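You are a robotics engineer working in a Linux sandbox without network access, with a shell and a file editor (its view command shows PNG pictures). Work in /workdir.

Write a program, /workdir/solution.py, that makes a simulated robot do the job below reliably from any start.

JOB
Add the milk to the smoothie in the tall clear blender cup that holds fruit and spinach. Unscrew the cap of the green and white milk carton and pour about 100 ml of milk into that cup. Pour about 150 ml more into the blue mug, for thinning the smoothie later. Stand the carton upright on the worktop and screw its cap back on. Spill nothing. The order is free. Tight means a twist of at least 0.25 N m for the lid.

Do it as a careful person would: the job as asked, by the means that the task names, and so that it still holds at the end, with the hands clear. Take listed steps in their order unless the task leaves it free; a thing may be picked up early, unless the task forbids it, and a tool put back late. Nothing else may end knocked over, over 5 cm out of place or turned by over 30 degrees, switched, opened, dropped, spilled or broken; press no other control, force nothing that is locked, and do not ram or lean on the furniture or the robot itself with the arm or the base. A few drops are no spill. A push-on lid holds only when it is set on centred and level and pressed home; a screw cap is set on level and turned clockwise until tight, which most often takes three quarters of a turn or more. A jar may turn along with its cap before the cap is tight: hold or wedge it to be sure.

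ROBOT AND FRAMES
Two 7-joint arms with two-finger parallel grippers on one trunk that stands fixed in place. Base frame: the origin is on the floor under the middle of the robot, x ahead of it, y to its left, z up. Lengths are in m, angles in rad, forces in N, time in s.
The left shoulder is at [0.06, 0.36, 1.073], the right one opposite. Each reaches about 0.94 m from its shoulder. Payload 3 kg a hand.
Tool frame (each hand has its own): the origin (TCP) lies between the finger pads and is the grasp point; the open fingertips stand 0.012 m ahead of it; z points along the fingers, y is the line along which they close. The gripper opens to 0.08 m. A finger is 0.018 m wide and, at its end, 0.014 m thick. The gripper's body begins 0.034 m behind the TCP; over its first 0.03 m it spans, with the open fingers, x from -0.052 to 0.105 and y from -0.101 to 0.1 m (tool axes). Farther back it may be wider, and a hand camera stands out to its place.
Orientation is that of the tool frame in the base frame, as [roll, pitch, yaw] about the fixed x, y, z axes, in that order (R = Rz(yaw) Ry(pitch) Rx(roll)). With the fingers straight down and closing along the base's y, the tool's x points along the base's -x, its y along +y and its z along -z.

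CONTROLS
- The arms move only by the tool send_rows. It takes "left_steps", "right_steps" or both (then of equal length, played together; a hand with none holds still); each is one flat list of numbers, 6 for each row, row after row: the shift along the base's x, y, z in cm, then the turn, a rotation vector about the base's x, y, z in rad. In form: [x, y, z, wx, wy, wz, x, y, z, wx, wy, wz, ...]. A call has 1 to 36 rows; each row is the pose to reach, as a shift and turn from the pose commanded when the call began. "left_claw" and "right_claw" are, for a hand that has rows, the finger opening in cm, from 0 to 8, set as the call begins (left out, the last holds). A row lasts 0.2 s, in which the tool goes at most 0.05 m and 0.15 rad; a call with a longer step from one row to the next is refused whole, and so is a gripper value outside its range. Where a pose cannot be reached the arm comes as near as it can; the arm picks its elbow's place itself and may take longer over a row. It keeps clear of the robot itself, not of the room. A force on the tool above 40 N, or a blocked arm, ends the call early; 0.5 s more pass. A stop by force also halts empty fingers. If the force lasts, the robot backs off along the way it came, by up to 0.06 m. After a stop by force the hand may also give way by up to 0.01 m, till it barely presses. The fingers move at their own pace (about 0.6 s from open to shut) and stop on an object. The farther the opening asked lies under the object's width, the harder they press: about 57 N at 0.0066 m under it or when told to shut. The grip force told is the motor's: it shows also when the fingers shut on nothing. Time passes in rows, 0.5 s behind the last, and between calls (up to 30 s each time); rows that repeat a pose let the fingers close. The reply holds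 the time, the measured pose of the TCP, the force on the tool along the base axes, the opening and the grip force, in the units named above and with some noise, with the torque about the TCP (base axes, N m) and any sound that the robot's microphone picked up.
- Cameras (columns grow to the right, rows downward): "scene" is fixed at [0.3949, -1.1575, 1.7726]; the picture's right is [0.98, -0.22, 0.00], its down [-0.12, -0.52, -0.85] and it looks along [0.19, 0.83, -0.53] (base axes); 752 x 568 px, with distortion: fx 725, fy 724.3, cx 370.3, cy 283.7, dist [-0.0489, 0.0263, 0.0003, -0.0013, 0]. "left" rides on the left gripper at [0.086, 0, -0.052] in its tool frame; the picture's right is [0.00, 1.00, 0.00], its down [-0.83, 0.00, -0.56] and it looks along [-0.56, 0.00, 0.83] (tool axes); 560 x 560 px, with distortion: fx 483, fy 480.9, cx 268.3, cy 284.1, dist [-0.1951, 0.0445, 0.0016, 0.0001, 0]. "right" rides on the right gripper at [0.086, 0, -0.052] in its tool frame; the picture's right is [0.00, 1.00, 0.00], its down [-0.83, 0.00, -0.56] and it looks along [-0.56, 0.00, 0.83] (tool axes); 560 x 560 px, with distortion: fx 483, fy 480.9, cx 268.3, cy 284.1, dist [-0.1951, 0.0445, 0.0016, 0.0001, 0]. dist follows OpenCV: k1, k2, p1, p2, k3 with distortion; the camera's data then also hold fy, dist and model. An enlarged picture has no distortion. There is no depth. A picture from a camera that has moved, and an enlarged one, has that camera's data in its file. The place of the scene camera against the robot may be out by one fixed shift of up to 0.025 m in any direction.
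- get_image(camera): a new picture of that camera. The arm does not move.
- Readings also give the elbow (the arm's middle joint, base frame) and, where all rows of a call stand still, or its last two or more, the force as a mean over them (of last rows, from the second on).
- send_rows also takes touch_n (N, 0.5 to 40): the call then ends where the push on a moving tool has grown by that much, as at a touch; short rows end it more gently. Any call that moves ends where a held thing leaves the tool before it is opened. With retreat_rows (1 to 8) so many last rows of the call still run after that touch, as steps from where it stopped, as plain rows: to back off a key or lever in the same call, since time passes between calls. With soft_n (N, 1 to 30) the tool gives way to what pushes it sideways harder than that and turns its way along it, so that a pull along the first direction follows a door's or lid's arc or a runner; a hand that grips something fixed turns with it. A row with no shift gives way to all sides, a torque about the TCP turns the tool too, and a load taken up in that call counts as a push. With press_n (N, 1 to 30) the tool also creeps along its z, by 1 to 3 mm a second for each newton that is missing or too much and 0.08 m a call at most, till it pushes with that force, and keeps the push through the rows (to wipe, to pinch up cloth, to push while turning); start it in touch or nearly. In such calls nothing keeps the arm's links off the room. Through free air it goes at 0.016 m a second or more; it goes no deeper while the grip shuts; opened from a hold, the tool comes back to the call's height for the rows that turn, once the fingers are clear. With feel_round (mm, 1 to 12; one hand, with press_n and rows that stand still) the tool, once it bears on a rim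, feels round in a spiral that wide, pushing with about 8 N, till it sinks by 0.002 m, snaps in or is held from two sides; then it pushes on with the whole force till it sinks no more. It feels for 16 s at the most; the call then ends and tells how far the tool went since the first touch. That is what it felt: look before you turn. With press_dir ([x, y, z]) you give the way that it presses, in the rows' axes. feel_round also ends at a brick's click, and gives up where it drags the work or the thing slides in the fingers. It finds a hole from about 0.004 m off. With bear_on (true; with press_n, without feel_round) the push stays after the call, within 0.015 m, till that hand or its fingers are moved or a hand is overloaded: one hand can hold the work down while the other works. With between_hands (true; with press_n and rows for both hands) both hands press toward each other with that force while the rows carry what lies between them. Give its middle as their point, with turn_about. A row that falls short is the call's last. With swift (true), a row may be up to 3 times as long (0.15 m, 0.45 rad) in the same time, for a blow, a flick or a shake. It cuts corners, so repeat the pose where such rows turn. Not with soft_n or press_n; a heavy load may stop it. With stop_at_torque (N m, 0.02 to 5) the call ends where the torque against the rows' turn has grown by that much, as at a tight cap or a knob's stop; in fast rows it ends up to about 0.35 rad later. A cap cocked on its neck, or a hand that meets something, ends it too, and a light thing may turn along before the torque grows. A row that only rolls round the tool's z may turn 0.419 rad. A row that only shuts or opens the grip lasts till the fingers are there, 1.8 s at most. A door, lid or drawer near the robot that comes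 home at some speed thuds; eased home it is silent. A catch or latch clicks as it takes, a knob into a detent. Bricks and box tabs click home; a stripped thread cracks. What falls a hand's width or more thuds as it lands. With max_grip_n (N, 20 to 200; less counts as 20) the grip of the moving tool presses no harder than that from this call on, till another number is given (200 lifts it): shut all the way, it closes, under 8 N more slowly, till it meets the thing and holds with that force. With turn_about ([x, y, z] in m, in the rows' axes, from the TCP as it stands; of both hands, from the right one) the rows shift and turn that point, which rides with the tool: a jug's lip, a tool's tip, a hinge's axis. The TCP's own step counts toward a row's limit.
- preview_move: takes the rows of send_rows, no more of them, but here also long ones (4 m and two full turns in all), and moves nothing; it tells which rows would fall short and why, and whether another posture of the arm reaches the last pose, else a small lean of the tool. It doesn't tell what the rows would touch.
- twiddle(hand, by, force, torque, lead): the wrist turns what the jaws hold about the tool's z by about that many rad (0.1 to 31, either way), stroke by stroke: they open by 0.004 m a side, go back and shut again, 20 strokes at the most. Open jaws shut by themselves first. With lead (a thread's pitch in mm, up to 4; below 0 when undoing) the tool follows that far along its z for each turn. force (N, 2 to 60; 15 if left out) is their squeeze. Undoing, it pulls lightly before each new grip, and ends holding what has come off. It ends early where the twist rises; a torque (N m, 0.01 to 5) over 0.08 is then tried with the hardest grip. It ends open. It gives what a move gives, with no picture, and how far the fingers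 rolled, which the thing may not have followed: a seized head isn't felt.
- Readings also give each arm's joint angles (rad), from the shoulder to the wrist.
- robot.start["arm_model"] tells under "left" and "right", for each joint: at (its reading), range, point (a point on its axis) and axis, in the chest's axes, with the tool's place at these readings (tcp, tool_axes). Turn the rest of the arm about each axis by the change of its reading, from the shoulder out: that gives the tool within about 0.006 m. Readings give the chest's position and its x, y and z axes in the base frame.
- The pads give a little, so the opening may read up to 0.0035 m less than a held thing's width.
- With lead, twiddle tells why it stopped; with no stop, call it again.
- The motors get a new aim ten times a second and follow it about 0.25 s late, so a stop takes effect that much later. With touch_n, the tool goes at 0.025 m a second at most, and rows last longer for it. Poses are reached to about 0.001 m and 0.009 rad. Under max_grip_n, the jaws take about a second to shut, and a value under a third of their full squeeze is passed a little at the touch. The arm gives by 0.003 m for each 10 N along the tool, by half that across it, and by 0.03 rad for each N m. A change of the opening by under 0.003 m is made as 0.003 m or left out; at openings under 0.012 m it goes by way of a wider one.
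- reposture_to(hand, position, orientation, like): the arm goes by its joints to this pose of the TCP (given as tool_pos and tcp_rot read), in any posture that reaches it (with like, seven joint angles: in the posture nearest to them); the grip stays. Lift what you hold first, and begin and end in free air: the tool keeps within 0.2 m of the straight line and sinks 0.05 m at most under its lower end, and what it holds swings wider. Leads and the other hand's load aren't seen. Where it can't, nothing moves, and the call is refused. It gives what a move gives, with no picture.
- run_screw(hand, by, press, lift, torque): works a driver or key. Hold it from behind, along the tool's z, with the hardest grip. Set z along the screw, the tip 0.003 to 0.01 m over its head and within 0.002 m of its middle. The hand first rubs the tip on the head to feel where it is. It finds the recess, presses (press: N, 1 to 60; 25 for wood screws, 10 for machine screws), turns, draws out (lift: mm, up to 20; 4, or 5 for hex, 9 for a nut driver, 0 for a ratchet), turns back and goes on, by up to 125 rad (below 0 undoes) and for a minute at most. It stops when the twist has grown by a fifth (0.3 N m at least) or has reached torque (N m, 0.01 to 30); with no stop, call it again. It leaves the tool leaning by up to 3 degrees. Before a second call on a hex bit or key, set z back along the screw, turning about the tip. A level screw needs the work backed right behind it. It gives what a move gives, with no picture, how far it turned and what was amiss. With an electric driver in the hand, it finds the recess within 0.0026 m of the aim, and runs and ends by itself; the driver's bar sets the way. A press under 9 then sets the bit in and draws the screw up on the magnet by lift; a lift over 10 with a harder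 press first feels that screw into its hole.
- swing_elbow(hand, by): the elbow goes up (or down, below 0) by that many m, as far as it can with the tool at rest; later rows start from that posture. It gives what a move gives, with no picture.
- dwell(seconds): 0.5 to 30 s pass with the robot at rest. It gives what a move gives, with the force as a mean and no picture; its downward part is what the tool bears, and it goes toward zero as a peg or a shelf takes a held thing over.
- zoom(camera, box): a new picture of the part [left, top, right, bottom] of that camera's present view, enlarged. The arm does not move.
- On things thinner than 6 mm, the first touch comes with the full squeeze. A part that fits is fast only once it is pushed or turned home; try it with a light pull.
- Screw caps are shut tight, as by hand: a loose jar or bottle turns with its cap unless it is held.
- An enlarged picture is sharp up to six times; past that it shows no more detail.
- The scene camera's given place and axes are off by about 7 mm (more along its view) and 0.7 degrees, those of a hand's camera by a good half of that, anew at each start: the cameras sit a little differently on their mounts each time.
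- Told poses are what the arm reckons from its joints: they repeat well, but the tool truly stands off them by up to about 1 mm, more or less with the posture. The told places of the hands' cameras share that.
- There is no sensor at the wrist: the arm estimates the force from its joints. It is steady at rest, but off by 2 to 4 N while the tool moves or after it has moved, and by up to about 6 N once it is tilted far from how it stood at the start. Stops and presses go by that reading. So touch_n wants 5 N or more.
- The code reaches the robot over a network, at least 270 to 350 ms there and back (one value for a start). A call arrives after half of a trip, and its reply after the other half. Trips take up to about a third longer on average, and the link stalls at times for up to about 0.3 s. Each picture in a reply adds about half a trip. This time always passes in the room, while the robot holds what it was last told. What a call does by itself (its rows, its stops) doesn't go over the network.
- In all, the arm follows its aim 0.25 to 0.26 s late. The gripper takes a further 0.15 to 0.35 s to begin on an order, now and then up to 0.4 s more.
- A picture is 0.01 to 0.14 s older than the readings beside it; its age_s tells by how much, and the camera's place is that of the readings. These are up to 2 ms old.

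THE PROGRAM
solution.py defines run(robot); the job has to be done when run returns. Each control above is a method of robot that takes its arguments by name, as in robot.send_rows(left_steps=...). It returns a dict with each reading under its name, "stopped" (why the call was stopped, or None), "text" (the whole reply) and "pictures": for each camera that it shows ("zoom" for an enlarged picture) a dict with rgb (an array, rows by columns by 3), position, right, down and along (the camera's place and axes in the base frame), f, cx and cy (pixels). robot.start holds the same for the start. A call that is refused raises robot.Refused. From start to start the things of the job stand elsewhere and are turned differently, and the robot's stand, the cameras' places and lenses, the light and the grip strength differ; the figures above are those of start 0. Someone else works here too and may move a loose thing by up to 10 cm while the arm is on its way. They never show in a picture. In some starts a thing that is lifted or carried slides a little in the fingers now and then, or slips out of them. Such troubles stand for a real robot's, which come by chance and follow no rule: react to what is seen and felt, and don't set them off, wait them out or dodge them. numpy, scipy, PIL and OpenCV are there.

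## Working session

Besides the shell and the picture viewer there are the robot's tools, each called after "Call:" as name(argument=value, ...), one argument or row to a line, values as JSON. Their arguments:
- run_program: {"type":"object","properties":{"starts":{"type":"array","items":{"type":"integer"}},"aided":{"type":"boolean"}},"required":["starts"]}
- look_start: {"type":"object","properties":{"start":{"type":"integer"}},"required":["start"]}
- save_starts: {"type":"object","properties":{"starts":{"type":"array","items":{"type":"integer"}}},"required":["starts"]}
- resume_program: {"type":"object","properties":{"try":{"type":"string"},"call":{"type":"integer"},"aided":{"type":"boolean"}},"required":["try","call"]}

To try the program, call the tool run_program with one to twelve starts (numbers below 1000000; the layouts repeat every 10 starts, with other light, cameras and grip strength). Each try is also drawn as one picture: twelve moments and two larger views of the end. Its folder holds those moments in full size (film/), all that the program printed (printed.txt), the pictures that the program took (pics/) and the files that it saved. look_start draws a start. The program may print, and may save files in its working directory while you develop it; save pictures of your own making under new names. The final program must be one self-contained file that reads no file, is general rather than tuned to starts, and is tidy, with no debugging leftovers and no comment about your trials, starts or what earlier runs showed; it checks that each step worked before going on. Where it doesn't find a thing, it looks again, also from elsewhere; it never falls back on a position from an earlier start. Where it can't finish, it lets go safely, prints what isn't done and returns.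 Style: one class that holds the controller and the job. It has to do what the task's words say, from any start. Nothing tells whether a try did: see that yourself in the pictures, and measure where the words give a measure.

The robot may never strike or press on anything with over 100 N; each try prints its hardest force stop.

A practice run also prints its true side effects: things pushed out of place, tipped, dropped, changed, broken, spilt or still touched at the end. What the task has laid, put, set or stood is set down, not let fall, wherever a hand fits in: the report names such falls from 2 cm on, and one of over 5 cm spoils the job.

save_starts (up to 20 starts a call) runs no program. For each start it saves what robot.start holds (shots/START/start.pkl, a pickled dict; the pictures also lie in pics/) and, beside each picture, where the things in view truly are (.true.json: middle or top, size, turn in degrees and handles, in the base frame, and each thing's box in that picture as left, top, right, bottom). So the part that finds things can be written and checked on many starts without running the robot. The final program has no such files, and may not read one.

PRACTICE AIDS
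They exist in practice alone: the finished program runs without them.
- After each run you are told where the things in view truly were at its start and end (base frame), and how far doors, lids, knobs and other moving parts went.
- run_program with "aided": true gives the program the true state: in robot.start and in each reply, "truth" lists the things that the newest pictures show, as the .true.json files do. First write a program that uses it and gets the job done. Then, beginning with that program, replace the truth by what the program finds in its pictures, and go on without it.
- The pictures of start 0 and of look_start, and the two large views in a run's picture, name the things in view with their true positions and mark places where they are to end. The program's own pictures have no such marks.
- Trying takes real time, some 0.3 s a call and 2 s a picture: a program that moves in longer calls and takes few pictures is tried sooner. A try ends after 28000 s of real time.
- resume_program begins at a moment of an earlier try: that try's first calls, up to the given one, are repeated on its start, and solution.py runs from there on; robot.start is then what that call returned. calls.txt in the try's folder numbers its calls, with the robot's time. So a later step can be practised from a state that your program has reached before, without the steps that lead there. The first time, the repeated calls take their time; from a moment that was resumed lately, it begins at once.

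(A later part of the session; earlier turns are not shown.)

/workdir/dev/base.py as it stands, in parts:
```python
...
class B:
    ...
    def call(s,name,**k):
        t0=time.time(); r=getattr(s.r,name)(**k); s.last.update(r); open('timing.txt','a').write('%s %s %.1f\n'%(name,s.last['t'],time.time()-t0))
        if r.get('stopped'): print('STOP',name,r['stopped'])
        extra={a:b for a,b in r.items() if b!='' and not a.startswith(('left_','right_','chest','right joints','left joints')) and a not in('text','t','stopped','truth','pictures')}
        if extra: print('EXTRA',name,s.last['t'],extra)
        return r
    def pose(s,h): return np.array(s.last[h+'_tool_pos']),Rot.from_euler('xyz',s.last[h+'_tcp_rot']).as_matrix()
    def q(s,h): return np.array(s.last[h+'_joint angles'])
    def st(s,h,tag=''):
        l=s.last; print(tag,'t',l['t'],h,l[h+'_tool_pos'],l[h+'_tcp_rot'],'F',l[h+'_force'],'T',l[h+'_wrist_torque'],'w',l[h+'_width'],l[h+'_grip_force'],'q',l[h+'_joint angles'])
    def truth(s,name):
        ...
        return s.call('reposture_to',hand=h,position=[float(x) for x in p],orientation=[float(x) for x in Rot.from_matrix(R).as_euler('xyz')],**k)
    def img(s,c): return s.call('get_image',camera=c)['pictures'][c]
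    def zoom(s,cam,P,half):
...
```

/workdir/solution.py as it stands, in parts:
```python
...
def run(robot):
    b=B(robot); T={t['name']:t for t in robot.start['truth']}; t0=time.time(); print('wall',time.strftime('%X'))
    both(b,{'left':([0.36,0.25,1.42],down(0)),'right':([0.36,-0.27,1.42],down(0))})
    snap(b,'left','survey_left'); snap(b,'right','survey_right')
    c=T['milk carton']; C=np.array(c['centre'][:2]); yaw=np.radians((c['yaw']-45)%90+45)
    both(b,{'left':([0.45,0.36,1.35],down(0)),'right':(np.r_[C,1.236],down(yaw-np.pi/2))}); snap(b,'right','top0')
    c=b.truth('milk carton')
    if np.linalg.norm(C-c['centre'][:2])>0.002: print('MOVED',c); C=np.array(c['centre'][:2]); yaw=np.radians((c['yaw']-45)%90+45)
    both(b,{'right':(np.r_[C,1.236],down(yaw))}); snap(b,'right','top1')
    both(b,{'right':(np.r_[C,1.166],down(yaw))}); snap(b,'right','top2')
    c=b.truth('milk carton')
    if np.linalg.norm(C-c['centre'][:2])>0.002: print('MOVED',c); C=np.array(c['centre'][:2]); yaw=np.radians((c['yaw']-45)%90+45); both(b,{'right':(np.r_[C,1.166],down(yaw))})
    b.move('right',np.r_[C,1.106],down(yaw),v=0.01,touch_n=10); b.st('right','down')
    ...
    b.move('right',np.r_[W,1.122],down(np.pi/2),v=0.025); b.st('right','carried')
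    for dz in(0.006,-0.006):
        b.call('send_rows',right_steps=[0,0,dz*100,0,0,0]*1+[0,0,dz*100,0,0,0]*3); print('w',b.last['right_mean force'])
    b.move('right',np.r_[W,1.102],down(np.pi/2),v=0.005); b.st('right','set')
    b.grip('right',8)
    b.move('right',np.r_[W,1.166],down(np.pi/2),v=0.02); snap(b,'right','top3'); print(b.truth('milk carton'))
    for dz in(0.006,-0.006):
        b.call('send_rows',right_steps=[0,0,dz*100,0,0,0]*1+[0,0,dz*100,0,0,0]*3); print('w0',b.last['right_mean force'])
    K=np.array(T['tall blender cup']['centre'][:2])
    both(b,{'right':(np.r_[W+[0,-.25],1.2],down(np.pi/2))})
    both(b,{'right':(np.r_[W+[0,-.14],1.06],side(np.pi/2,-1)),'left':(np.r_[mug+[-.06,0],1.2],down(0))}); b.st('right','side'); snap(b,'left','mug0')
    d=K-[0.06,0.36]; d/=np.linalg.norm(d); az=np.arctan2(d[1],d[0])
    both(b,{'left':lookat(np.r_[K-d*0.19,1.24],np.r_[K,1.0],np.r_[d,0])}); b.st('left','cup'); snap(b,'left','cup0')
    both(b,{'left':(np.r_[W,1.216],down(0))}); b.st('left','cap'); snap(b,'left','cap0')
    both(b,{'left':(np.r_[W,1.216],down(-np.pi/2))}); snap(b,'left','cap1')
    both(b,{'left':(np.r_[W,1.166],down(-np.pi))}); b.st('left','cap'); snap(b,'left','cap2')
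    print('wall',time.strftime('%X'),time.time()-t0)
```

View /tmp/a.png

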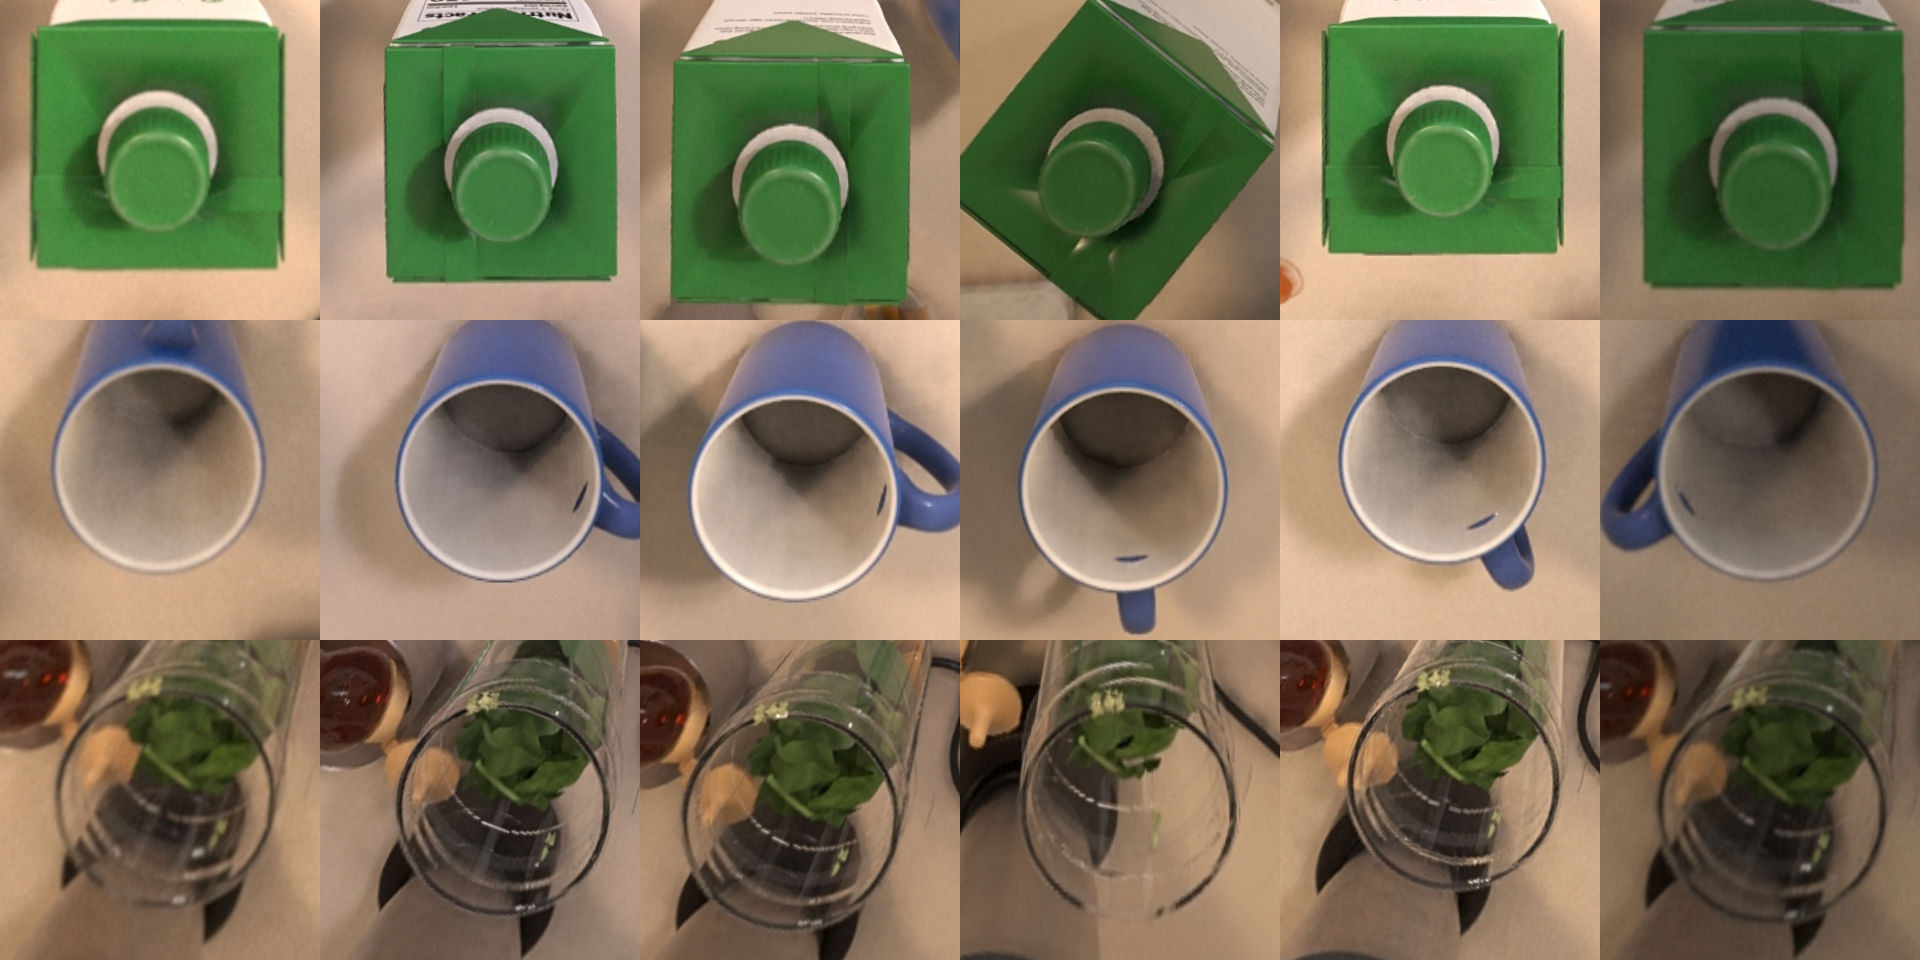

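```bash
mkdir -p /workdir/dev && cd /workdir/dev && cat > job.py <<'E'
"""Pours milk from a screw-capped carton into a blender cup and a mug, then closes the carton again.

The right hand stands the carton where both hands reach it, holds it from the side and pours.
The left hand works the cap, and its camera watches the milk rise.
"""
import time
import warnings

import cv2
import numpy as np
from scipy.ndimage import gaussian_filter1d
from scipy.optimize import least_squares
from scipy.spatial import cKDTree
from scipy.spatial.transform import Rotation, Slerp

UP = np.array([0.0, 0.0, 1.0])
QUARTER = np.pi / 2

# The things of the job (m).
TABLE = 0.9
CARTON_HALF, CARTON_TOP = 0.0345, TABLE + 0.218
COLLAR_R, COLLAR_Z = 0.0167, TABLE + 0.22
NECK_R, NECK_TOP = 0.0105, TABLE + 0.233
CAP_R, CAP_FOOT = 0.0135, TABLE + 0.225
MUG_R, MUG_GLAZE_R, MUG_INNER_R, MUG_FLOOR, MUG_RIM = 0.039, 0.0374, 0.035, TABLE + 0.006, TABLE + 0.095
CUP_R, CUP_RIM_R, CUP_RIM = 0.0475, 0.039, TABLE + 0.138
RIM = {"cup": CUP_RIM, "mug": MUG_RIM}

# The robot (m): heights of the TCP in each grip, and the arm's build.
TOP_GRIP, SIDE_GRIP, CAP_GRIP = CARTON_TOP - 0.011, TABLE + 0.125, NECK_TOP + 0.0055
WRIST_BACK, WRIST_OUT, REACH = 0.207, 0.088, 0.695
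HAND_BOXES = (((-0.052, 0.04), (-0.103, 0.103), (-0.1, -0.034)),
              ((0.04, 0.108), (-0.03, 0.03), (-0.1, -0.034)),
              ((-0.01, 0.01), (-0.055, 0.055), (-0.034, 0.012)),
              ((-0.065, 0.065), (-0.065, 0.065), (-0.29, -0.1)))
LOOKOUTS = {"left": ((0.25, 0.0), (0.12, -0.5), (0.35, 0.45)), "right": ((-0.27, 0.0), (-0.15, 0.5), (-0.36, -0.45))}

DRY_TILT = np.radians(45)


# ---------------------------------------------------------------------------------------------- geometry

def unit(angle):
    """Level unit vector(s) at a heading."""
    return np.stack([np.cos(angle), np.sin(angle), np.zeros_like(angle, dtype=float)], -1)


def at(xy, z):
    return np.array([xy[0], xy[1], z], float)


def turn(vector):
    return Rotation.from_rotvec(vector).as_matrix()


def turn_between(first, second):
    return Rotation.from_matrix(second @ first.T).as_rotvec()


def gap(first, second):
    """Level distance between two places."""
    return float(np.hypot(first[0] - second[0], first[1] - second[1]))


def nearest_face(yaw, heading):
    """The one of a square's four directions that lies nearest to a heading."""
    return heading + (yaw - heading + QUARTER / 2) % QUARTER - QUARTER / 2


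def pointing_down(yaw):
    """Tool axes with the fingers down and the camera looking toward `yaw`."""
    return turn(UP * yaw) @ np.diag([-1.0, 1.0, -1.0])


def pointing_level(yaw, roll=0.0):
    """Tool axes with the fingers toward `yaw` and the camera below; a roll tips what is held to the right."""
    return np.c_[-UP, unit(yaw + QUARTER), unit(yaw)] @ turn(UP * roll)


def shifted(pose, shift):
    return pose[0] + shift, pose[1]


def backed(pose, distance):
    return shifted(pose, -distance * pose[1][:, 2])


def placed(pose, points):
    return pose[0] + points @ pose[1].T


def lattice(boxes, step=0.014):
    """Points that fill boxes, each given by its three ranges."""
    grids = [np.meshgrid(*(np.linspace(a, b, int((b - a) / step) + 2) for a, b in box)) for box in boxes]
    return np.concatenate([np.stack(grid, -1).reshape(-1, 3) for grid in grids])


def plane(centre, half, step, z):
    """A square grid of points on a level plane, indexed [x, y]."""
    u = np.arange(-round(half / step), round(half / step) + 1) * step
    x, y = np.meshgrid(centre[0] + u, centre[1] + u, indexing="ij")
    return np.stack([x, y, np.full_like(x, z)], -1)


def lift_needed(points, obstacles, margin=0.01):
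    """How far points must rise to clear the worktop and upright cylinders (xy, radius, top)."""
    floor = np.full(len(points), TABLE)
    for xy, radius, top in obstacles:
        over = np.linalg.norm(points[:, :2] - xy, axis=1) < radius + margin
        floor[over] = np.maximum(floor[over], top)
    return max(0.0, float(np.max(floor + margin - points[:, 2])))


def raised_clear(poses, points, obstacles, slope=0.8):
    """The path of a body, raised by gentle ramps where it would touch something."""
    places = np.array([p for p, _ in poses])
    needed = places[:, 2] + [lift_needed(placed(pose, points), obstacles) for pose in poses]
    steps = [gap(a[0], b[0]) + 0.1 * np.linalg.norm(turn_between(a[1], b[1])) for a, b in zip(poses, poses[1:])]
    way = np.r_[0, np.cumsum(steps)]
    heights = np.max(needed - slope * abs(way[:, None] - way), axis=1)
    return [(at(p, z), axes) for (p, axes), z in zip(poses, heights)]


def between(poses, marks, where):
    """Poses at the places `where` along a path whose own poses stand at the rising `marks`."""
    where = np.clip(where, marks[0], marks[-1])
    places = np.stack([np.interp(where, marks, [p[k] for p, _ in poses]) for k in range(3)], -1)
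    return list(zip(places, Slerp(marks, Rotation.from_matrix([axes for _, axes in poses]))(where).as_matrix()))


# ------------------------------------------------------------------------------------------------ vision

def project(pic, points):
    """Pixels of base-frame points; points out of view land far outside the picture."""
    d = np.asarray(points, float) - pic["position"]
    depth = d @ pic["along"]
    safe = np.maximum(depth, 1e-4)
    x, y = d @ pic["right"] / safe, d @ pic["down"] / safe
    r2 = np.minimum(x * x + y * y, 4.0)
    k1, k2, p1, p2, k3 = pic.get("dist", np.zeros(5))
    gain = 1 + k1 * r2 + k2 * r2 ** 2 + k3 * r2 ** 3
    u = x * gain + 2 * p1 * x * y + p2 * (r2 + 2 * x * x)
    v = y * gain + p1 * (r2 + 2 * y * y) + 2 * p2 * x * y
    uv = np.stack([pic["f"] * u + pic["cx"], pic.get("fy", pic["f"]) * v + pic["cy"]], -1)
    return np.where(((depth > 1e-3) & (r2 < 1.2))[..., None], uv, -1e3)


def sample(pic, layer, points, outside=np.nan):
    """Values of an image layer where the points show."""
    uv = project(pic, points).astype(np.float32)
    flat = uv.reshape(-1, 2)
    padded = np.resize(flat, (-(-len(flat) // 1024), 1024, 2))
    values = cv2.remap(layer, padded[..., 0], padded[..., 1], cv2.INTER_LINEAR, borderMode=cv2.BORDER_REPLICATE)
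    values = values.ravel()[:len(flat)].reshape(uv.shape[:-1])
    seen = (uv >= 0).all(-1) & (uv[..., 0] <= layer.shape[1] - 1) & (uv[..., 1] <= layer.shape[0] - 1)
    return np.where(seen, values, outside).astype(np.float32)


def camera_axes(pic):
    return np.c_[pic["right"], pic["down"], pic["along"]]


def remounted(pic, error):
    """The picture with its camera shifted and turned on its mount by `error` (six numbers, tool axes)."""
    axes = turn(pic["tool"] @ error[3:]) @ camera_axes(pic)
    return dict(pic, position=pic["position"] + pic["tool"] @ error[:3], **dict(zip(("right", "down", "along"), axes.T)))


def channels(pic, blur=0.7):
    return cv2.split(cv2.GaussianBlur(pic["rgb"].astype(np.float32), (0, 0), blur))


def ramp(value, low, high):
    return np.clip((value - low) / (high - low), 0, 1).astype(np.float32)


def peak(profiles, offsets):
    """Sub-sample place and height of each row's maximum."""
    profiles = np.nan_to_num(profiles, nan=-9.0)
    rows = np.arange(len(profiles))
    i = np.argmax(profiles[:, 1:-1], 1) + 1
    a, b, c = profiles[rows, i - 1], profiles[rows, i], profiles[rows, i + 1]
    shift = np.clip(0.5 * (a - c) / np.minimum(a - 2 * b + c, -1e-9), -1, 1)
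    return offsets[i] + shift * (offsets[1] - offsets[0]), b


def facing_wall(pic, centres, radius, heights, spread):
    """Points on the side of upright cylinders that faces the camera, indexed [centre, height, angle]."""
    toward = pic["position"] - centres
    heading = np.arctan2(toward[..., 1], toward[..., 0])
    spokes = unit(heading[..., None] + np.asarray(spread))[..., None, :, :]
    levels = np.asarray(heights)[:, None, None] * UP
    return centres[..., None, None, :] * [1, 1, 0] + spokes * np.reshape(radius, (-1, 1, 1)) + levels


def fit_circle(response, guess, z, radius, search, floor):
    """The level circle of known size with the strongest `response(centre, spokes, radii)`.

    Returns its middle and the points on it where the response passes `floor`, or None."""
    spokes = unit(np.radians(np.arange(0, 360, 4.0)))
    shifts = plane(guess, search, 0.0007, z).reshape(-1, 1, 3)
    votes = np.clip(np.nan_to_num(response(shifts, spokes, radius)), 0, 3 * floor).sum(1)
    middle = shifts[np.argmax(votes), 0]
    for span in (0.002, 0.0015):
        offsets = np.linspace(-span - 0.0004, span + 0.0004, 33)
        where, strength = peak(response(middle, spokes[:, None], (radius + offsets)[:, None]), offsets)
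        good = (strength > floor) & (abs(where) < span)
        if good.sum() < 20:
            return None
        points = middle + spokes[good] * (radius + where[good])[:, None]
        fit = least_squares(
            lambda v: np.r_[np.linalg.norm(points[:, :2] - v[:2], axis=1) - radius - v[2], v[2]],
            np.r_[middle[:2], 0], loss="cauchy", f_scale=0.0003, x_scale=0.001, gtol=1e-14)
        middle = at(fit.x, z)
    return middle[:2], points[abs(fit.fun[:-1]) < 0.0006]


def find_edge(pic):
    """The x of the worktop's front edge: the farthest long step from dark to light, or None."""
    xs = np.arange(0.38, 0.7, 0.002)
    x, y = np.meshgrid(xs, pic["position"][1] + np.linspace(-0.2, 0.2, 41))
    light = sample(pic, np.log(sum(channels(pic)) + 30), np.stack([x, y, np.full_like(x, TABLE)], -1))
    steps = np.median(np.nan_to_num(light[:, 4:] - light[:, :-4]), axis=0)
    return xs[2:-2][steps > 0.5 * steps.max()][-1] if steps.max() > 0.06 else None


def square_top(pic, centre, half, step=0.002):
    """The best place (score, xy, yaw) for a green square of the carton's size at the height of its top."""
    r, g, b = channels(pic)
    grid = plane(centre, half, step, CARTON_TOP)
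    green = sample(pic, ramp((g - np.maximum(r, b)) / (g + 12), 0.08, 0.3), grid, 0.0)
    local = plane((0, 0), 0.07, step, 0)
    yaws = np.radians(np.arange(0, 90, 5))
    scores = []
    for yaw in yaws:
        reach = np.maximum(abs(local @ unit(yaw)), abs(local @ unit(yaw + QUARTER)))
        inside = (reach < CARTON_HALF) & (np.linalg.norm(local, axis=-1) > 0.018)
        around = (reach > CARTON_HALF + 0.002) & (reach < CARTON_HALF + 0.012)
        kernel = inside / inside.sum() - around / around.sum()
        scores.append(cv2.filter2D(green, -1, kernel.astype(np.float32), borderType=cv2.BORDER_CONSTANT))
    k, i, j = np.unravel_index(np.argmax(scores), np.shape(scores))
    return float(scores[k][i, j]), grid[i, j, :2], yaws[k]


def paleness(pic):
    """A layer that is high on white and on the worktop, and low on green."""
    r, g, _ = channels(pic)
    return np.log((r + 8) / (g + 8))


def find_collar(pic, guess):
    """The white collar round the carton's neck: its middle and points on its edge, or None."""
    pale = paleness(pic)

    def white_to_green(centre, spokes, radii):
        inner, within, without, outer = (sample(pic, pale, centre + spokes * (radii + extra))
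                                         for extra in (-0.0013, -0.0005, 0.0005, 0.002))
        return (within - without) * (inner > outer + 0.2)

    return fit_circle(white_to_green, guess, COLLAR_Z, COLLAR_R, 0.012, 0.08)


def square_yaw(pic, xy, yaw):
    """Refines the carton's turn on the edges of its top that stand against the background."""
    pale = paleness(pic)
    along, offsets = np.linspace(-0.028, 0.028, 29), np.linspace(-0.005, 0.005, 41)
    middle = at(xy, CARTON_TOP)
    toward = pic["position"] - middle
    for span in (0.1, 0.02):
        turns = np.linspace(-span, span, 21)
        score = np.zeros(len(turns))
        for n, extra in enumerate(turns):
            for k in range(4):
                out, side = unit(yaw + extra + k * QUARTER), unit(yaw + extra + (k + 1) * QUARTER)
                if toward @ out < CARTON_HALF + 0.01:
                    points = middle + side * along[:, None, None] + out * (CARTON_HALF + offsets)[:, None]
                    profile = np.nan_to_num(sample(pic, pale, points)).mean(0)
                    score[n] += np.sum(np.maximum(profile[2:] - profile[:-2], 0) ** 2)
        yaw += peak(score[None], turns)[0][0]
    return yaw


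def find_carton(pic, guess, half=0.16):
    """The carton's top in a close picture: (xy, yaw, points on the collar's edge), or None."""
    score, xy, yaw = square_top(pic, guess, half)
    collar = find_collar(pic, xy) if score > 0.35 else None
    if collar is None or len(collar[1]) < 20:
        return None
    return collar[0], square_yaw(pic, collar[0], yaw), collar[1]


def fit_mount(views):
    """The camera's error on its mount and the collar's middle that make several views agree, and their misfit.

    Each view is a picture and the points on the collar's edge that were found in it."""
    rays = [(points - pic["position"]) @ camera_axes(pic) for pic, points in views]

    def misfits(v):
        parts = [v[:3] / 0.003, v[3:6] / 0.004]
        for (pic, _), local in zip(views, rays):
            camera = remounted(pic, v[:6])
            d = local @ camera_axes(camera).T
            points = camera["position"] + d * (COLLAR_Z - camera["position"][2]) / d[:, 2:]
            parts.append((np.linalg.norm(points[:, :2] - v[6:], axis=1) - COLLAR_R) / 0.0008)
        return np.concatenate(parts)

    fit = least_squares(misfits, np.r_[np.zeros(6), views[-1][1].mean(0)[:2]], x_scale=0.001)
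    return fit.x[:6], fit.x[6:], 0.0008 * np.sqrt(np.mean(fit.fun[6:] ** 2))


def mug_blue(pic):
    r, g, b = channels(pic)
    return ramp((b - np.maximum(0.93 * r, 0.95 * g)) / (b + 12), 0.04, 0.2)


def mug_scores(pic, grid):
    """How well a blue wall under a pale opening fits at each place."""
    blue = mug_blue(pic)
    wall = facing_wall(pic, grid, MUG_R, np.linspace(TABLE + 0.02, MUG_RIM - 0.006, 4), np.linspace(-1.0, 1.0, 5))
    opening = (grid * [1, 1, 0] + MUG_RIM * UP)[:, None] + unit(np.linspace(0, 2 * np.pi, 12, endpoint=False)) * 0.033
    return sample(pic, blue, wall, 0).mean((-1, -2)) - 1.5 * sample(pic, blue, opening, 0.3).mean(-1)


def cup_scores(pic, grid):
    """How well dark leaves over orange fruit, in a narrow column, fit at each place."""
    r, g, b = channels(pic)
    leaf = ramp((g - 0.5 * r - 0.5 * b) / (g + 12), 0.06, 0.2) * ramp((g - r) / (g + 12), -0.12, 0.0)
    fruit = ramp((r - b) / (r + 12), 0.4, 0.55)
    leaves = facing_wall(pic, grid, 0.026, TABLE + np.array([0.068, 0.08, 0.092]), np.linspace(-1.1, 1.1, 5))
    crown = facing_wall(pic, grid, 0.02, [TABLE + 0.1], np.linspace(0, 2 * np.pi, 8, endpoint=False))
    beside = facing_wall(pic, grid, 0.043, TABLE + np.array([0.06, 0.075, 0.09]), [-1.6, 1.6])
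    low = facing_wall(pic, grid, 0.022, TABLE + np.array([0.012, 0.022]), np.linspace(-1.2, 1.2, 5))

    def share(layer, points):
        return sample(pic, layer, points, 0).mean((-1, -2))

    green = 0.5 * (share(leaf, leaves) + share(leaf, crown) - share(leaf, low)) - share(leaf, beside)
    return np.maximum(green, 0) * (0.5 + share(fruit, low))


def spot_vessel(pic, name, centre, half, step):
    """The rough place of the "cup" or the "mug" in a picture, or None."""
    grid = plane(centre, half, step, TABLE).reshape(-1, 3)
    scores = (cup_scores if name == "cup" else mug_scores)(pic, grid)
    return grid[np.argmax(scores), :2] if scores.max() > 0.42 else None


def find_rim(pic, name, guess):
    """The middle of a vessel's rim in an enlarged picture from above, or None."""
    r, g, b = channels(pic, 1.0)
    warm, light = np.log((r + 8) / (b + 8)), np.log(r + g + b + 30)

    def white_to_blue(centre, spokes, radii):
        inner, outer = (sample(pic, warm, centre + spokes * (radii + extra)) for extra in (-0.0007, 0.0007))
        return inner - outer

    def dark_line(centre, spokes, radii):
        inner, line, outer = (sample(pic, light, centre + spokes * (radii + extra)) for extra in (-0.002, 0, 0.002))
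        return np.minimum(inner, outer) - line

    if name == "mug":
        rim = fit_circle(white_to_blue, guess, MUG_RIM, MUG_GLAZE_R, 0.016, 0.1)
    else:
        rim = fit_circle(dark_line, guess, CUP_RIM, CUP_RIM_R, 0.016, 0.06)
    return rim[0] if rim is not None and len(rim[1]) >= 30 else None


def handle_heading(pic, xy):
    """The side of the mug on which its handle stands out."""
    headings = np.radians(np.arange(0, 360, 5.0))
    loop = np.array([[0.047, 0.081], [0.058, 0.08], [0.068, 0.071], [0.072, 0.057], [0.068, 0.042], [0.056, 0.028]])
    points = at(xy, TABLE) + unit(headings)[:, None] * loop[:, :1] + loop[:, 1:] * UP
    circle = at(xy, 0) + unit(headings) * (MUG_R + 0.002)
    body = cv2.convexHull(np.float32(project(pic, np.r_[circle + TABLE * UP, circle + MUG_RIM * UP])))
    clear = np.array([[cv2.pointPolygonTest(body, (float(u), float(v)), False) < 0 for u, v in row]
                      for row in project(pic, points)])
    score = ((sample(pic, mug_blue(pic), points, 0.4) - 0.4) * clear).sum(1)
    return headings[np.argmax(gaussian_filter1d(score, 1.5, mode="wrap"))]


# ---------------------------------------------------------------------------------------------- the job

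class MilkJob:
    """The controller of both arms, and the job's steps. A step that cannot be done raises RuntimeError."""

    def __init__(self, robot):
        self.robot = robot
        self.readings = dict(robot.start)
        self.hand_points = lattice(HAND_BOXES)
        self.shoulder, self.camera, self.mount_error = {}, {}, {}
        for hand in ("left", "right"):
            self.shoulder[hand] = np.add(robot.start["chest position"], robot.start["arm_model"][hand]["point"][1])
            (p, axes), pic = self.pose(hand), robot.start["pictures"][hand]
            self.camera[hand] = (pic["position"] - p) @ axes, axes.T @ camera_axes(pic)
            self.mount_error[hand] = np.zeros(6)
        self.place = {}
        self.edge = self.handle = self.carton_yaw = None
        self.spot = self.spot_yaw = None
        self.grip_pose = self.load = self.lip = self.spine = None
        self.cap_axes = None

    # ------------------------------------------------------------------------------------------ motion

    def call(self, control, **arguments):
        reply = getattr(self.robot, control)(**arguments)
        self.readings.update(reply)
        return reply

    def pose(self, hand):
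        axes = Rotation.from_euler("xyz", self.readings[hand + "_tcp_rot"]).as_matrix()
        return np.array(self.readings[hand + "_tool_pos"]), axes

    def send(self, hand, poses, **options):
        """Plays poses as the rows of one call; tells whether they ran without a stop."""
        start, axes = self.pose(hand)
        rows = np.ravel([np.r_[100 * (p - start), turn_between(axes, r)] for p, r in poses])
        return not self.call("send_rows", **{hand + "_steps": rows.tolist()}, **options)["stopped"]

    def glide(self, hand, *waypoints, step=0.035, swing=0.11, **options):
        """Goes through waypoints, easing in and out, at about `step` (m) or `swing` (rad) a row."""
        poses = [self.pose(hand), *waypoints]
        lengths = [max(np.linalg.norm(b[0] - a[0]) / step, np.linalg.norm(turn_between(a[1], b[1])) / swing, 1e-3)
                   for a, b in zip(poses, poses[1:])]
        marks = np.r_[0, np.cumsum(lengths)]
        calls = int(marks[-1] / 28) + 1
        rows = int(np.ceil(1.25 * marks[-1] / calls))
        u = np.arange(1, rows + 1) / rows
        eased = 0.5 * u + 0.5 * u * u * (3 - 2 * u)
        return all(self.send(hand, between(poses, marks, (k + eased) * marks[-1] / calls), **options)
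                   for k in range(calls))

    def travel(self, hand, *waypoints, **options):
        """Glides through free air and makes sure that the hand has arrived."""
        goal = waypoints[-1]
        for route in (waypoints, [goal]):
            if not self.glide(hand, *route, **options):
                raise RuntimeError(f"the {hand} hand was stopped on its way: {self.readings['stopped']}")
            p, axes = self.pose(hand)
            miss = np.linalg.norm(p - goal[0]) + 0.1 * np.linalg.norm(turn_between(axes, goal[1]))
            if miss < 0.004:
                return
        if miss > 0.012:
            raise RuntimeError(f"the {hand} hand does not reach its goal")

    def set_claw(self, hand, opening):
        self.send(hand, [self.pose(hand)], **{hand + "_claw": 100 * opening})

    def holds(self, hand, width):
        """Whether the fingers press on something of about this width."""
        return abs(self.readings[hand + "_width"] - width + 0.002) < 0.005 and self.readings[hand + "_grip_force"] > 8

    def stretch(self, hand, pose):
        """The distance from the shoulder to the wrist that a pose asks for."""
        along = pose[1][:, 2]
        d = pose[0] - WRIST_BACK * along - self.shoulder[hand]
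        return float(np.hypot(d @ along, np.linalg.norm(np.cross(d, along)) - WRIST_OUT))

    def heading(self, hand, xy):
        return float(np.arctan2(xy[1] - self.shoulder[hand][1], xy[0] - self.shoulder[hand][0]))

    def over(self, hand, point, standoff, yaw, lean_toward=None):
        """A pose that points down at a point, leaning outward no more than the arm's reach asks."""
        toward = self.heading(hand, point) if lean_toward is None else lean_toward
        for lean in np.radians(np.arange(0, 39, 3)):
            pose = backed((point, turn(unit(toward - QUARTER) * lean) @ pointing_down(yaw)), standoff)
            if self.stretch(hand, pose) <= REACH:
                break
        return pose

    def looking_at(self, hand, point, azimuth, elevation, distance):
        """The pose from which a hand's camera looks at a point, with the fingers above its line of sight."""
        along = -np.cos(elevation) * unit(azimuth) - np.sin(elevation) * UP
        right = unit(azimuth - QUARTER)
        offset, mount = self.camera[hand]
        axes = Rotation.from_matrix(np.c_[right, np.cross(along, right), along] @ mount.T).as_matrix()
        return point - distance * along - axes @ offset, axes

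    # ----------------------------------------------------------------------------------------- looking

    def picture(self, hand, corrected=True):
        pic = dict(self.call("get_image", camera=hand)["pictures"][hand], tool=self.pose(hand)[1])
        return remounted(pic, self.mount_error[hand]) if corrected else pic

    def enlargement(self, hand, pic, point, half):
        """A new, enlarged picture of what lies within `half` (m) of a point in the present view `pic`."""
        size = half * pic["f"] / np.linalg.norm(point - pic["position"])
        middle = np.clip(project(pic, point), size, np.array(pic["rgb"].shape[1::-1]) - 1 - size)
        box = [int(v) for v in np.r_[middle - size, middle + size]]
        zoom = self.call("zoom", camera=hand, box=box)["pictures"]["zoom"]
        return remounted(dict(zoom, tool=self.pose(hand)[1]), self.mount_error[hand])

    def go_to_lookout(self, hand, number=0):
        y, yaw = LOOKOUTS[hand][number]
        p, axes = self.pose(hand)
        lookout = np.array([0.39, y, TABLE + 0.53]), turn(unit(yaw - QUARTER) * 0.1) @ pointing_down(yaw)
        self.travel(hand, (at(p, max(p[2], NECK_TOP + 0.05)), axes), lookout, step=0.039, swing=0.118)

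    def scan(self, hand, names):
        """Notes the places of those of the things that a hand's camera sees from a lookout; returns the others."""
        pic, missing = self.picture(hand), []
        centre = (0.72, pic["position"][1] + 0.5 * pic["along"][1])
        self.edge = self.edge or find_edge(pic)
        for name in names:
            if name == "carton":
                score, xy, yaw = square_top(pic, centre, 0.36)
                xy, self.carton_yaw = (xy, yaw) if score > 0.35 else (None, self.carton_yaw)
            else:
                xy = spot_vessel(pic, name, centre, 0.39, 0.006)
            if xy is None:
                missing.append(name)
                continue
            self.place[name] = xy
            if name == "mug":
                self.handle = handle_heading(pic, xy)
        return missing

    def search(self, names, hands):
        """Looks for things from one lookout after another."""
        for number in range(3):
            for hand in hands:
                self.go_to_lookout(hand, number)
                names = self.scan(hand, names)
                if number:
                    self.go_to_lookout(hand)
                if not names:
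                    return
        raise RuntimeError("not found: the " + " and the ".join(names))

    def glance(self, hand):
        """Measures the carton anew from where a hand is; returns how far off it stood, or infinity if unseen."""
        found = find_carton(self.picture(hand), self.place["carton"])
        if found is None:
            return np.inf
        moved = gap(found[0], self.place["carton"])
        self.place["carton"], self.carton_yaw = found[:2]
        return moved

    def sight_carton(self, hand):
        """Measures the carton, and the camera's error on its mount, in three views; ends right over the cap."""
        aside = QUARTER if hand == "right" else -QUARTER
        for _ in range(3):
            yaw, views = self.heading(hand, self.place["carton"]), []
            for extra, standoff in ((aside, 0.1), (0.0, 0.1), (0.0, 0.048)):
                yaw = nearest_face(self.carton_yaw, yaw)
                collar = at(self.place["carton"], COLLAR_Z)
                self.travel(hand, self.over(hand, collar, standoff, yaw + extra), swing=0.118)
                pic = self.picture(hand, corrected=False)
                found = find_carton(pic, collar)
                if found is None:
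                    return False
                self.place["carton"], self.carton_yaw = found[:2]
                if gap(found[0], collar) > 0.025:
                    break
                views.append((pic, found[2]))
            else:
                error, xy, misfit = fit_mount(views)
                if misfit < 0.0005 and np.linalg.norm(error[:3]) < 0.014:
                    self.mount_error[hand], self.place["carton"] = error, xy
                    return True
        return False

    # ---------------------------------------------------------------------------------------- planning

    def obstacles(self):
        mug = self.place["mug"]
        return [(mug, MUG_R, MUG_RIM), (mug + 0.058 * unit(self.handle)[:2], 0.02, MUG_RIM - 0.008),
                (self.place["cup"], CUP_R, CUP_RIM)]

    def carton_points(self, xy, yaw):
        side = (-CARTON_HALF, CARTON_HALF)
        return placed((at(xy, 0), turn(UP * yaw)), lattice([(side, side, (TABLE, CARTON_TOP))], 0.01))

    def side_pose(self, xy, yaw, standoff=0.0):
        return backed((at(xy, SIDE_GRIP), pointing_level(yaw)), 0.005 + standoff)

    def choose_spot(self, yaws):
        """Picks a free place on the worktop where the right hand can hold the carton and the left turn its cap."""
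        front = min(xy[0] for xy in self.place.values()) - 0.04
        front = front if self.edge is None else min(self.edge, front)
        obstacles, choices = self.obstacles(), []
        for x in np.arange(front + 0.045, self.place["cup"][0] - 0.16, 0.01):
            for y in np.arange(-0.24, 0.2, 0.01):
                room = min(gap((x, y), xy) - radius for xy, radius, _ in obstacles) - np.sqrt(2) * CARTON_HALF
                stretch = max(self.stretch(hand, (at((x, y), z), pointing_down(0)))
                              for hand, z in (("left", CAP_GRIP + 0.012), ("right", TOP_GRIP)))
                cost = (gap((x, y), (0.57, 0.0)) + 2 * max(0, 0.06 - room) + 1.5 * max(0, front + 0.07 - x)
                        + 3 * max(0, stretch - 0.67))
                if room > 0.01 and stretch < REACH + 0.008:
                    choices += [(cost + 0.5 * abs(yaw - QUARTER), x, y, yaw) for yaw in yaws]
        for _, x, y, yaw in sorted(choices):
            way_in = [self.side_pose((x, y), yaw, standoff) for standoff in np.linspace(0, 0.2, 6)]
            if all(lift_needed(placed(pose, self.hand_points), obstacles, 0.012) == 0 for pose in way_in):
                self.spot, self.spot_yaw = np.array([x, y]), yaw
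                return
        raise RuntimeError("there is no free place for the carton within both hands' reach")

    def pour_path(self, name, yaw):
        """The right hand's way from the standing carton to the vessel, and its poses by tilt over the vessel."""
        lip = at(self.place[name], RIM[name] + 0.03) - 0.012 * unit(yaw - QUARTER)
        tilts = np.radians(np.arange(45, 106, 3.0))
        poses = [(lip - axes @ self.lip, axes) for axes in (pointing_level(yaw, tilt) for tilt in tilts)]
        poses = raised_clear(poses, self.load, self.obstacles())
        way = between([self.grip_pose, poses[0]], [0, 1], np.linspace(0, 1, 16))
        return raised_clear(way, self.load, self.obstacles()), tilts, poses

    def choose_pour(self, name):
        """Picks the direction in which the fingers point while pouring, and a watching pose clear of that pour."""
        def pour_cost(yaw):
            way, _, poses = self.pour_path(name, yaw)
            stretch = max(self.stretch("right", pose) for pose in way + poses)
            return 0.02 * abs(yaw - 1.45) + poses[12][0][2] + 5 * max(0, stretch - REACH + 0.01)

        yaw = min(np.radians(np.arange(55, 111, 9.0)), key=pour_cost)
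        way, _, poses = self.pour_path(name, yaw)
        swept = cKDTree(np.concatenate([placed(pose, self.load) for pose in way[::2] + poses[::3]]))
        aim, elevation, distance, best = (TABLE + 0.09, 0.33, 0.3, 0.35) if name == "cup" else (TABLE + 0.06, 1.0, 0.38, 0)

        def view(azimuth):
            return self.looking_at("left", at(self.place[name], aim), azimuth, elevation, distance)

        def view_cost(azimuth):
            points = placed(view(azimuth), self.hand_points)
            room = swept.query(points, distance_upper_bound=0.04)[0].min()
            sight = at(self.place[name], TABLE + 0.01) + np.linspace(0.15, 1, 18)[:, None] * (
                view(azimuth)[0] - at(self.place[name], TABLE + 0.01))
            hidden = name == "cup" and lift_needed(sight, self.obstacles()[:2], 0.025) > 0.01
            return (0.02 * abs(azimuth - yaw - best) + 3 * max(0, 0.04 - room) + 0.03 * hidden
                    + 5 * max(0, self.stretch("left", view(azimuth)) - REACH + 0.01)
                    + max(0, points[:, 1].max() - self.shoulder["left"][1] - 0.22))

        return yaw, view(min(yaw + np.radians(np.arange(-60, 41, 10.0)), key=view_cost))

    # -------------------------------------------------------------------------------------- the carton

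    def lower_carton(self, standing):
        """Lowers the held carton from over the pose `standing` till the worktop bears it; returns how early."""
        self.glide("right", shifted(standing, -0.003 * UP), step=0.0022, touch_n=9)
        return self.pose("right")[0][2] - standing[0][2]

    def carry_by_top(self):
        """Takes the carton by its top and stands it on the work spot; tells whether it arrived."""
        if not self.sight_carton("right"):
            return False
        xy, looking = self.place["carton"], self.pose("right")[1][:, 1]
        yaw = nearest_face(self.carton_yaw, np.arctan2(looking[1], looking[0]) - QUARTER)
        grasp = self.over("right", at(xy, TOP_GRIP), 0, yaw, lean_toward=yaw)
        self.travel("right", backed(grasp, 0.055))
        arrived = self.glide("right", grasp, step=0.005, touch_n=9)
        if arrived:
            self.set_claw("right", 0)
            arrived = self.holds("right", 2 * CARTON_HALF)
        if arrived:
            self.scan("left", ["mug", "cup"])
            self.choose_spot(np.radians([90, 70, 50]))
            grasp = self.pose("right")
            swing = turn(UP * (nearest_face(self.spot_yaw, self.heading("right", self.spot)) - yaw))
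            goal = at(self.spot, 0) + swing @ (grasp[0] - at(xy, 0)), swing @ grasp[1]
            load = (self.carton_points(xy, yaw) - grasp[0]) @ grasp[1]
            way = between([shifted(grasp, 0.016 * UP), shifted(goal, 0.016 * UP)], [0, 1], np.linspace(0, 1, 20))
            way = raised_clear(way, load, self.obstacles())
            self.travel("right", way[0], step=0.008)
            arrived = self.holds("right", 2 * CARTON_HALF)
        if arrived:
            self.travel("right", *way, shifted(goal, 0.016 * UP), step=0.025, swing=0.09)
            arrived = self.holds("right", 2 * CARTON_HALF)
        if arrived:
            self.lower_carton(goal)
            self.place["carton"], self.carton_yaw = self.spot, self.spot_yaw
        self.set_claw("right", 0.08)
        self.travel("right", backed(self.pose("right"), 0.07))
        return arrived

    def side_route(self):
        """The right hand's way from over the work spot to beside it."""
        turning = at(self.spot, TABLE + 0.3) - 0.22 * unit(self.spot_yaw), pointing_down(self.spot_yaw)
        return [turning, shifted(self.side_pose(self.spot, self.spot_yaw, 0.135), 0.035 * UP),
                self.side_pose(self.spot, self.spot_yaw, 0.085)]

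    def on_spot(self):
        askew = abs(nearest_face(self.carton_yaw, self.spot_yaw) - self.spot_yaw)
        return gap(self.place["carton"], self.spot) < 0.02 and askew < 0.2

    def close_from_side(self):
        """Closes the right hand on the carton while the left camera watches; tells whether it holds."""
        xy, yaw = self.place["carton"], nearest_face(self.carton_yaw, self.spot_yaw)
        self.travel("right", self.side_pose(xy, yaw, 0.055), step=0.015)
        if self.glance("left") > 0.003 or not self.glide("right", self.side_pose(xy, yaw), step=0.005, touch_n=9):
            return False
        self.set_claw("right", 0)
        if not self.holds("right", 2 * CARTON_HALF) or self.glance("left") > 0.008:
            return False
        self.note_grip()
        return True

    def note_grip(self):
        """Notes how the standing carton sits in the right hand."""
        self.grip_pose = p, axes = self.pose("right")
        xy = self.place["carton"]
        self.load = np.r_[self.hand_points, (self.carton_points(xy, self.carton_yaw) - p) @ axes]
        self.lip = (at(xy, NECK_TOP) - p) @ axes - [0, NECK_R, 0]
        self.spine = UP @ axes

    def release_from_side(self):
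        self.set_claw("right", 0.08)
        self.travel("right", backed(self.pose("right"), 0.085), step=0.015)
        self.grip_pose = None

    def take_carton(self):
        """Brings the carton to the work spot and holds it there from the side."""
        for attempt in range(4):
            if attempt:
                self.go_to_lookout("left")
                self.search(["carton"], ("right", "left"))
            if not self.carry_by_top():
                continue
            self.travel("right", *self.side_route(), swing=0.118)
            for _ in range(2):
                if not (self.sight_carton("left") and self.on_spot()):
                    break
                if self.close_from_side():
                    return
                self.set_claw("right", 0.08)
                self.travel("right", self.side_route()[-1], step=0.015)
            self.go_to_lookout("left")
            self.travel("right", *self.side_route()[::-1], swing=0.118)
        raise RuntimeError("the carton could not be taken")

    # ----------------------------------------------------------------------------------------- the cap

    def roll_wrist(self, angle):
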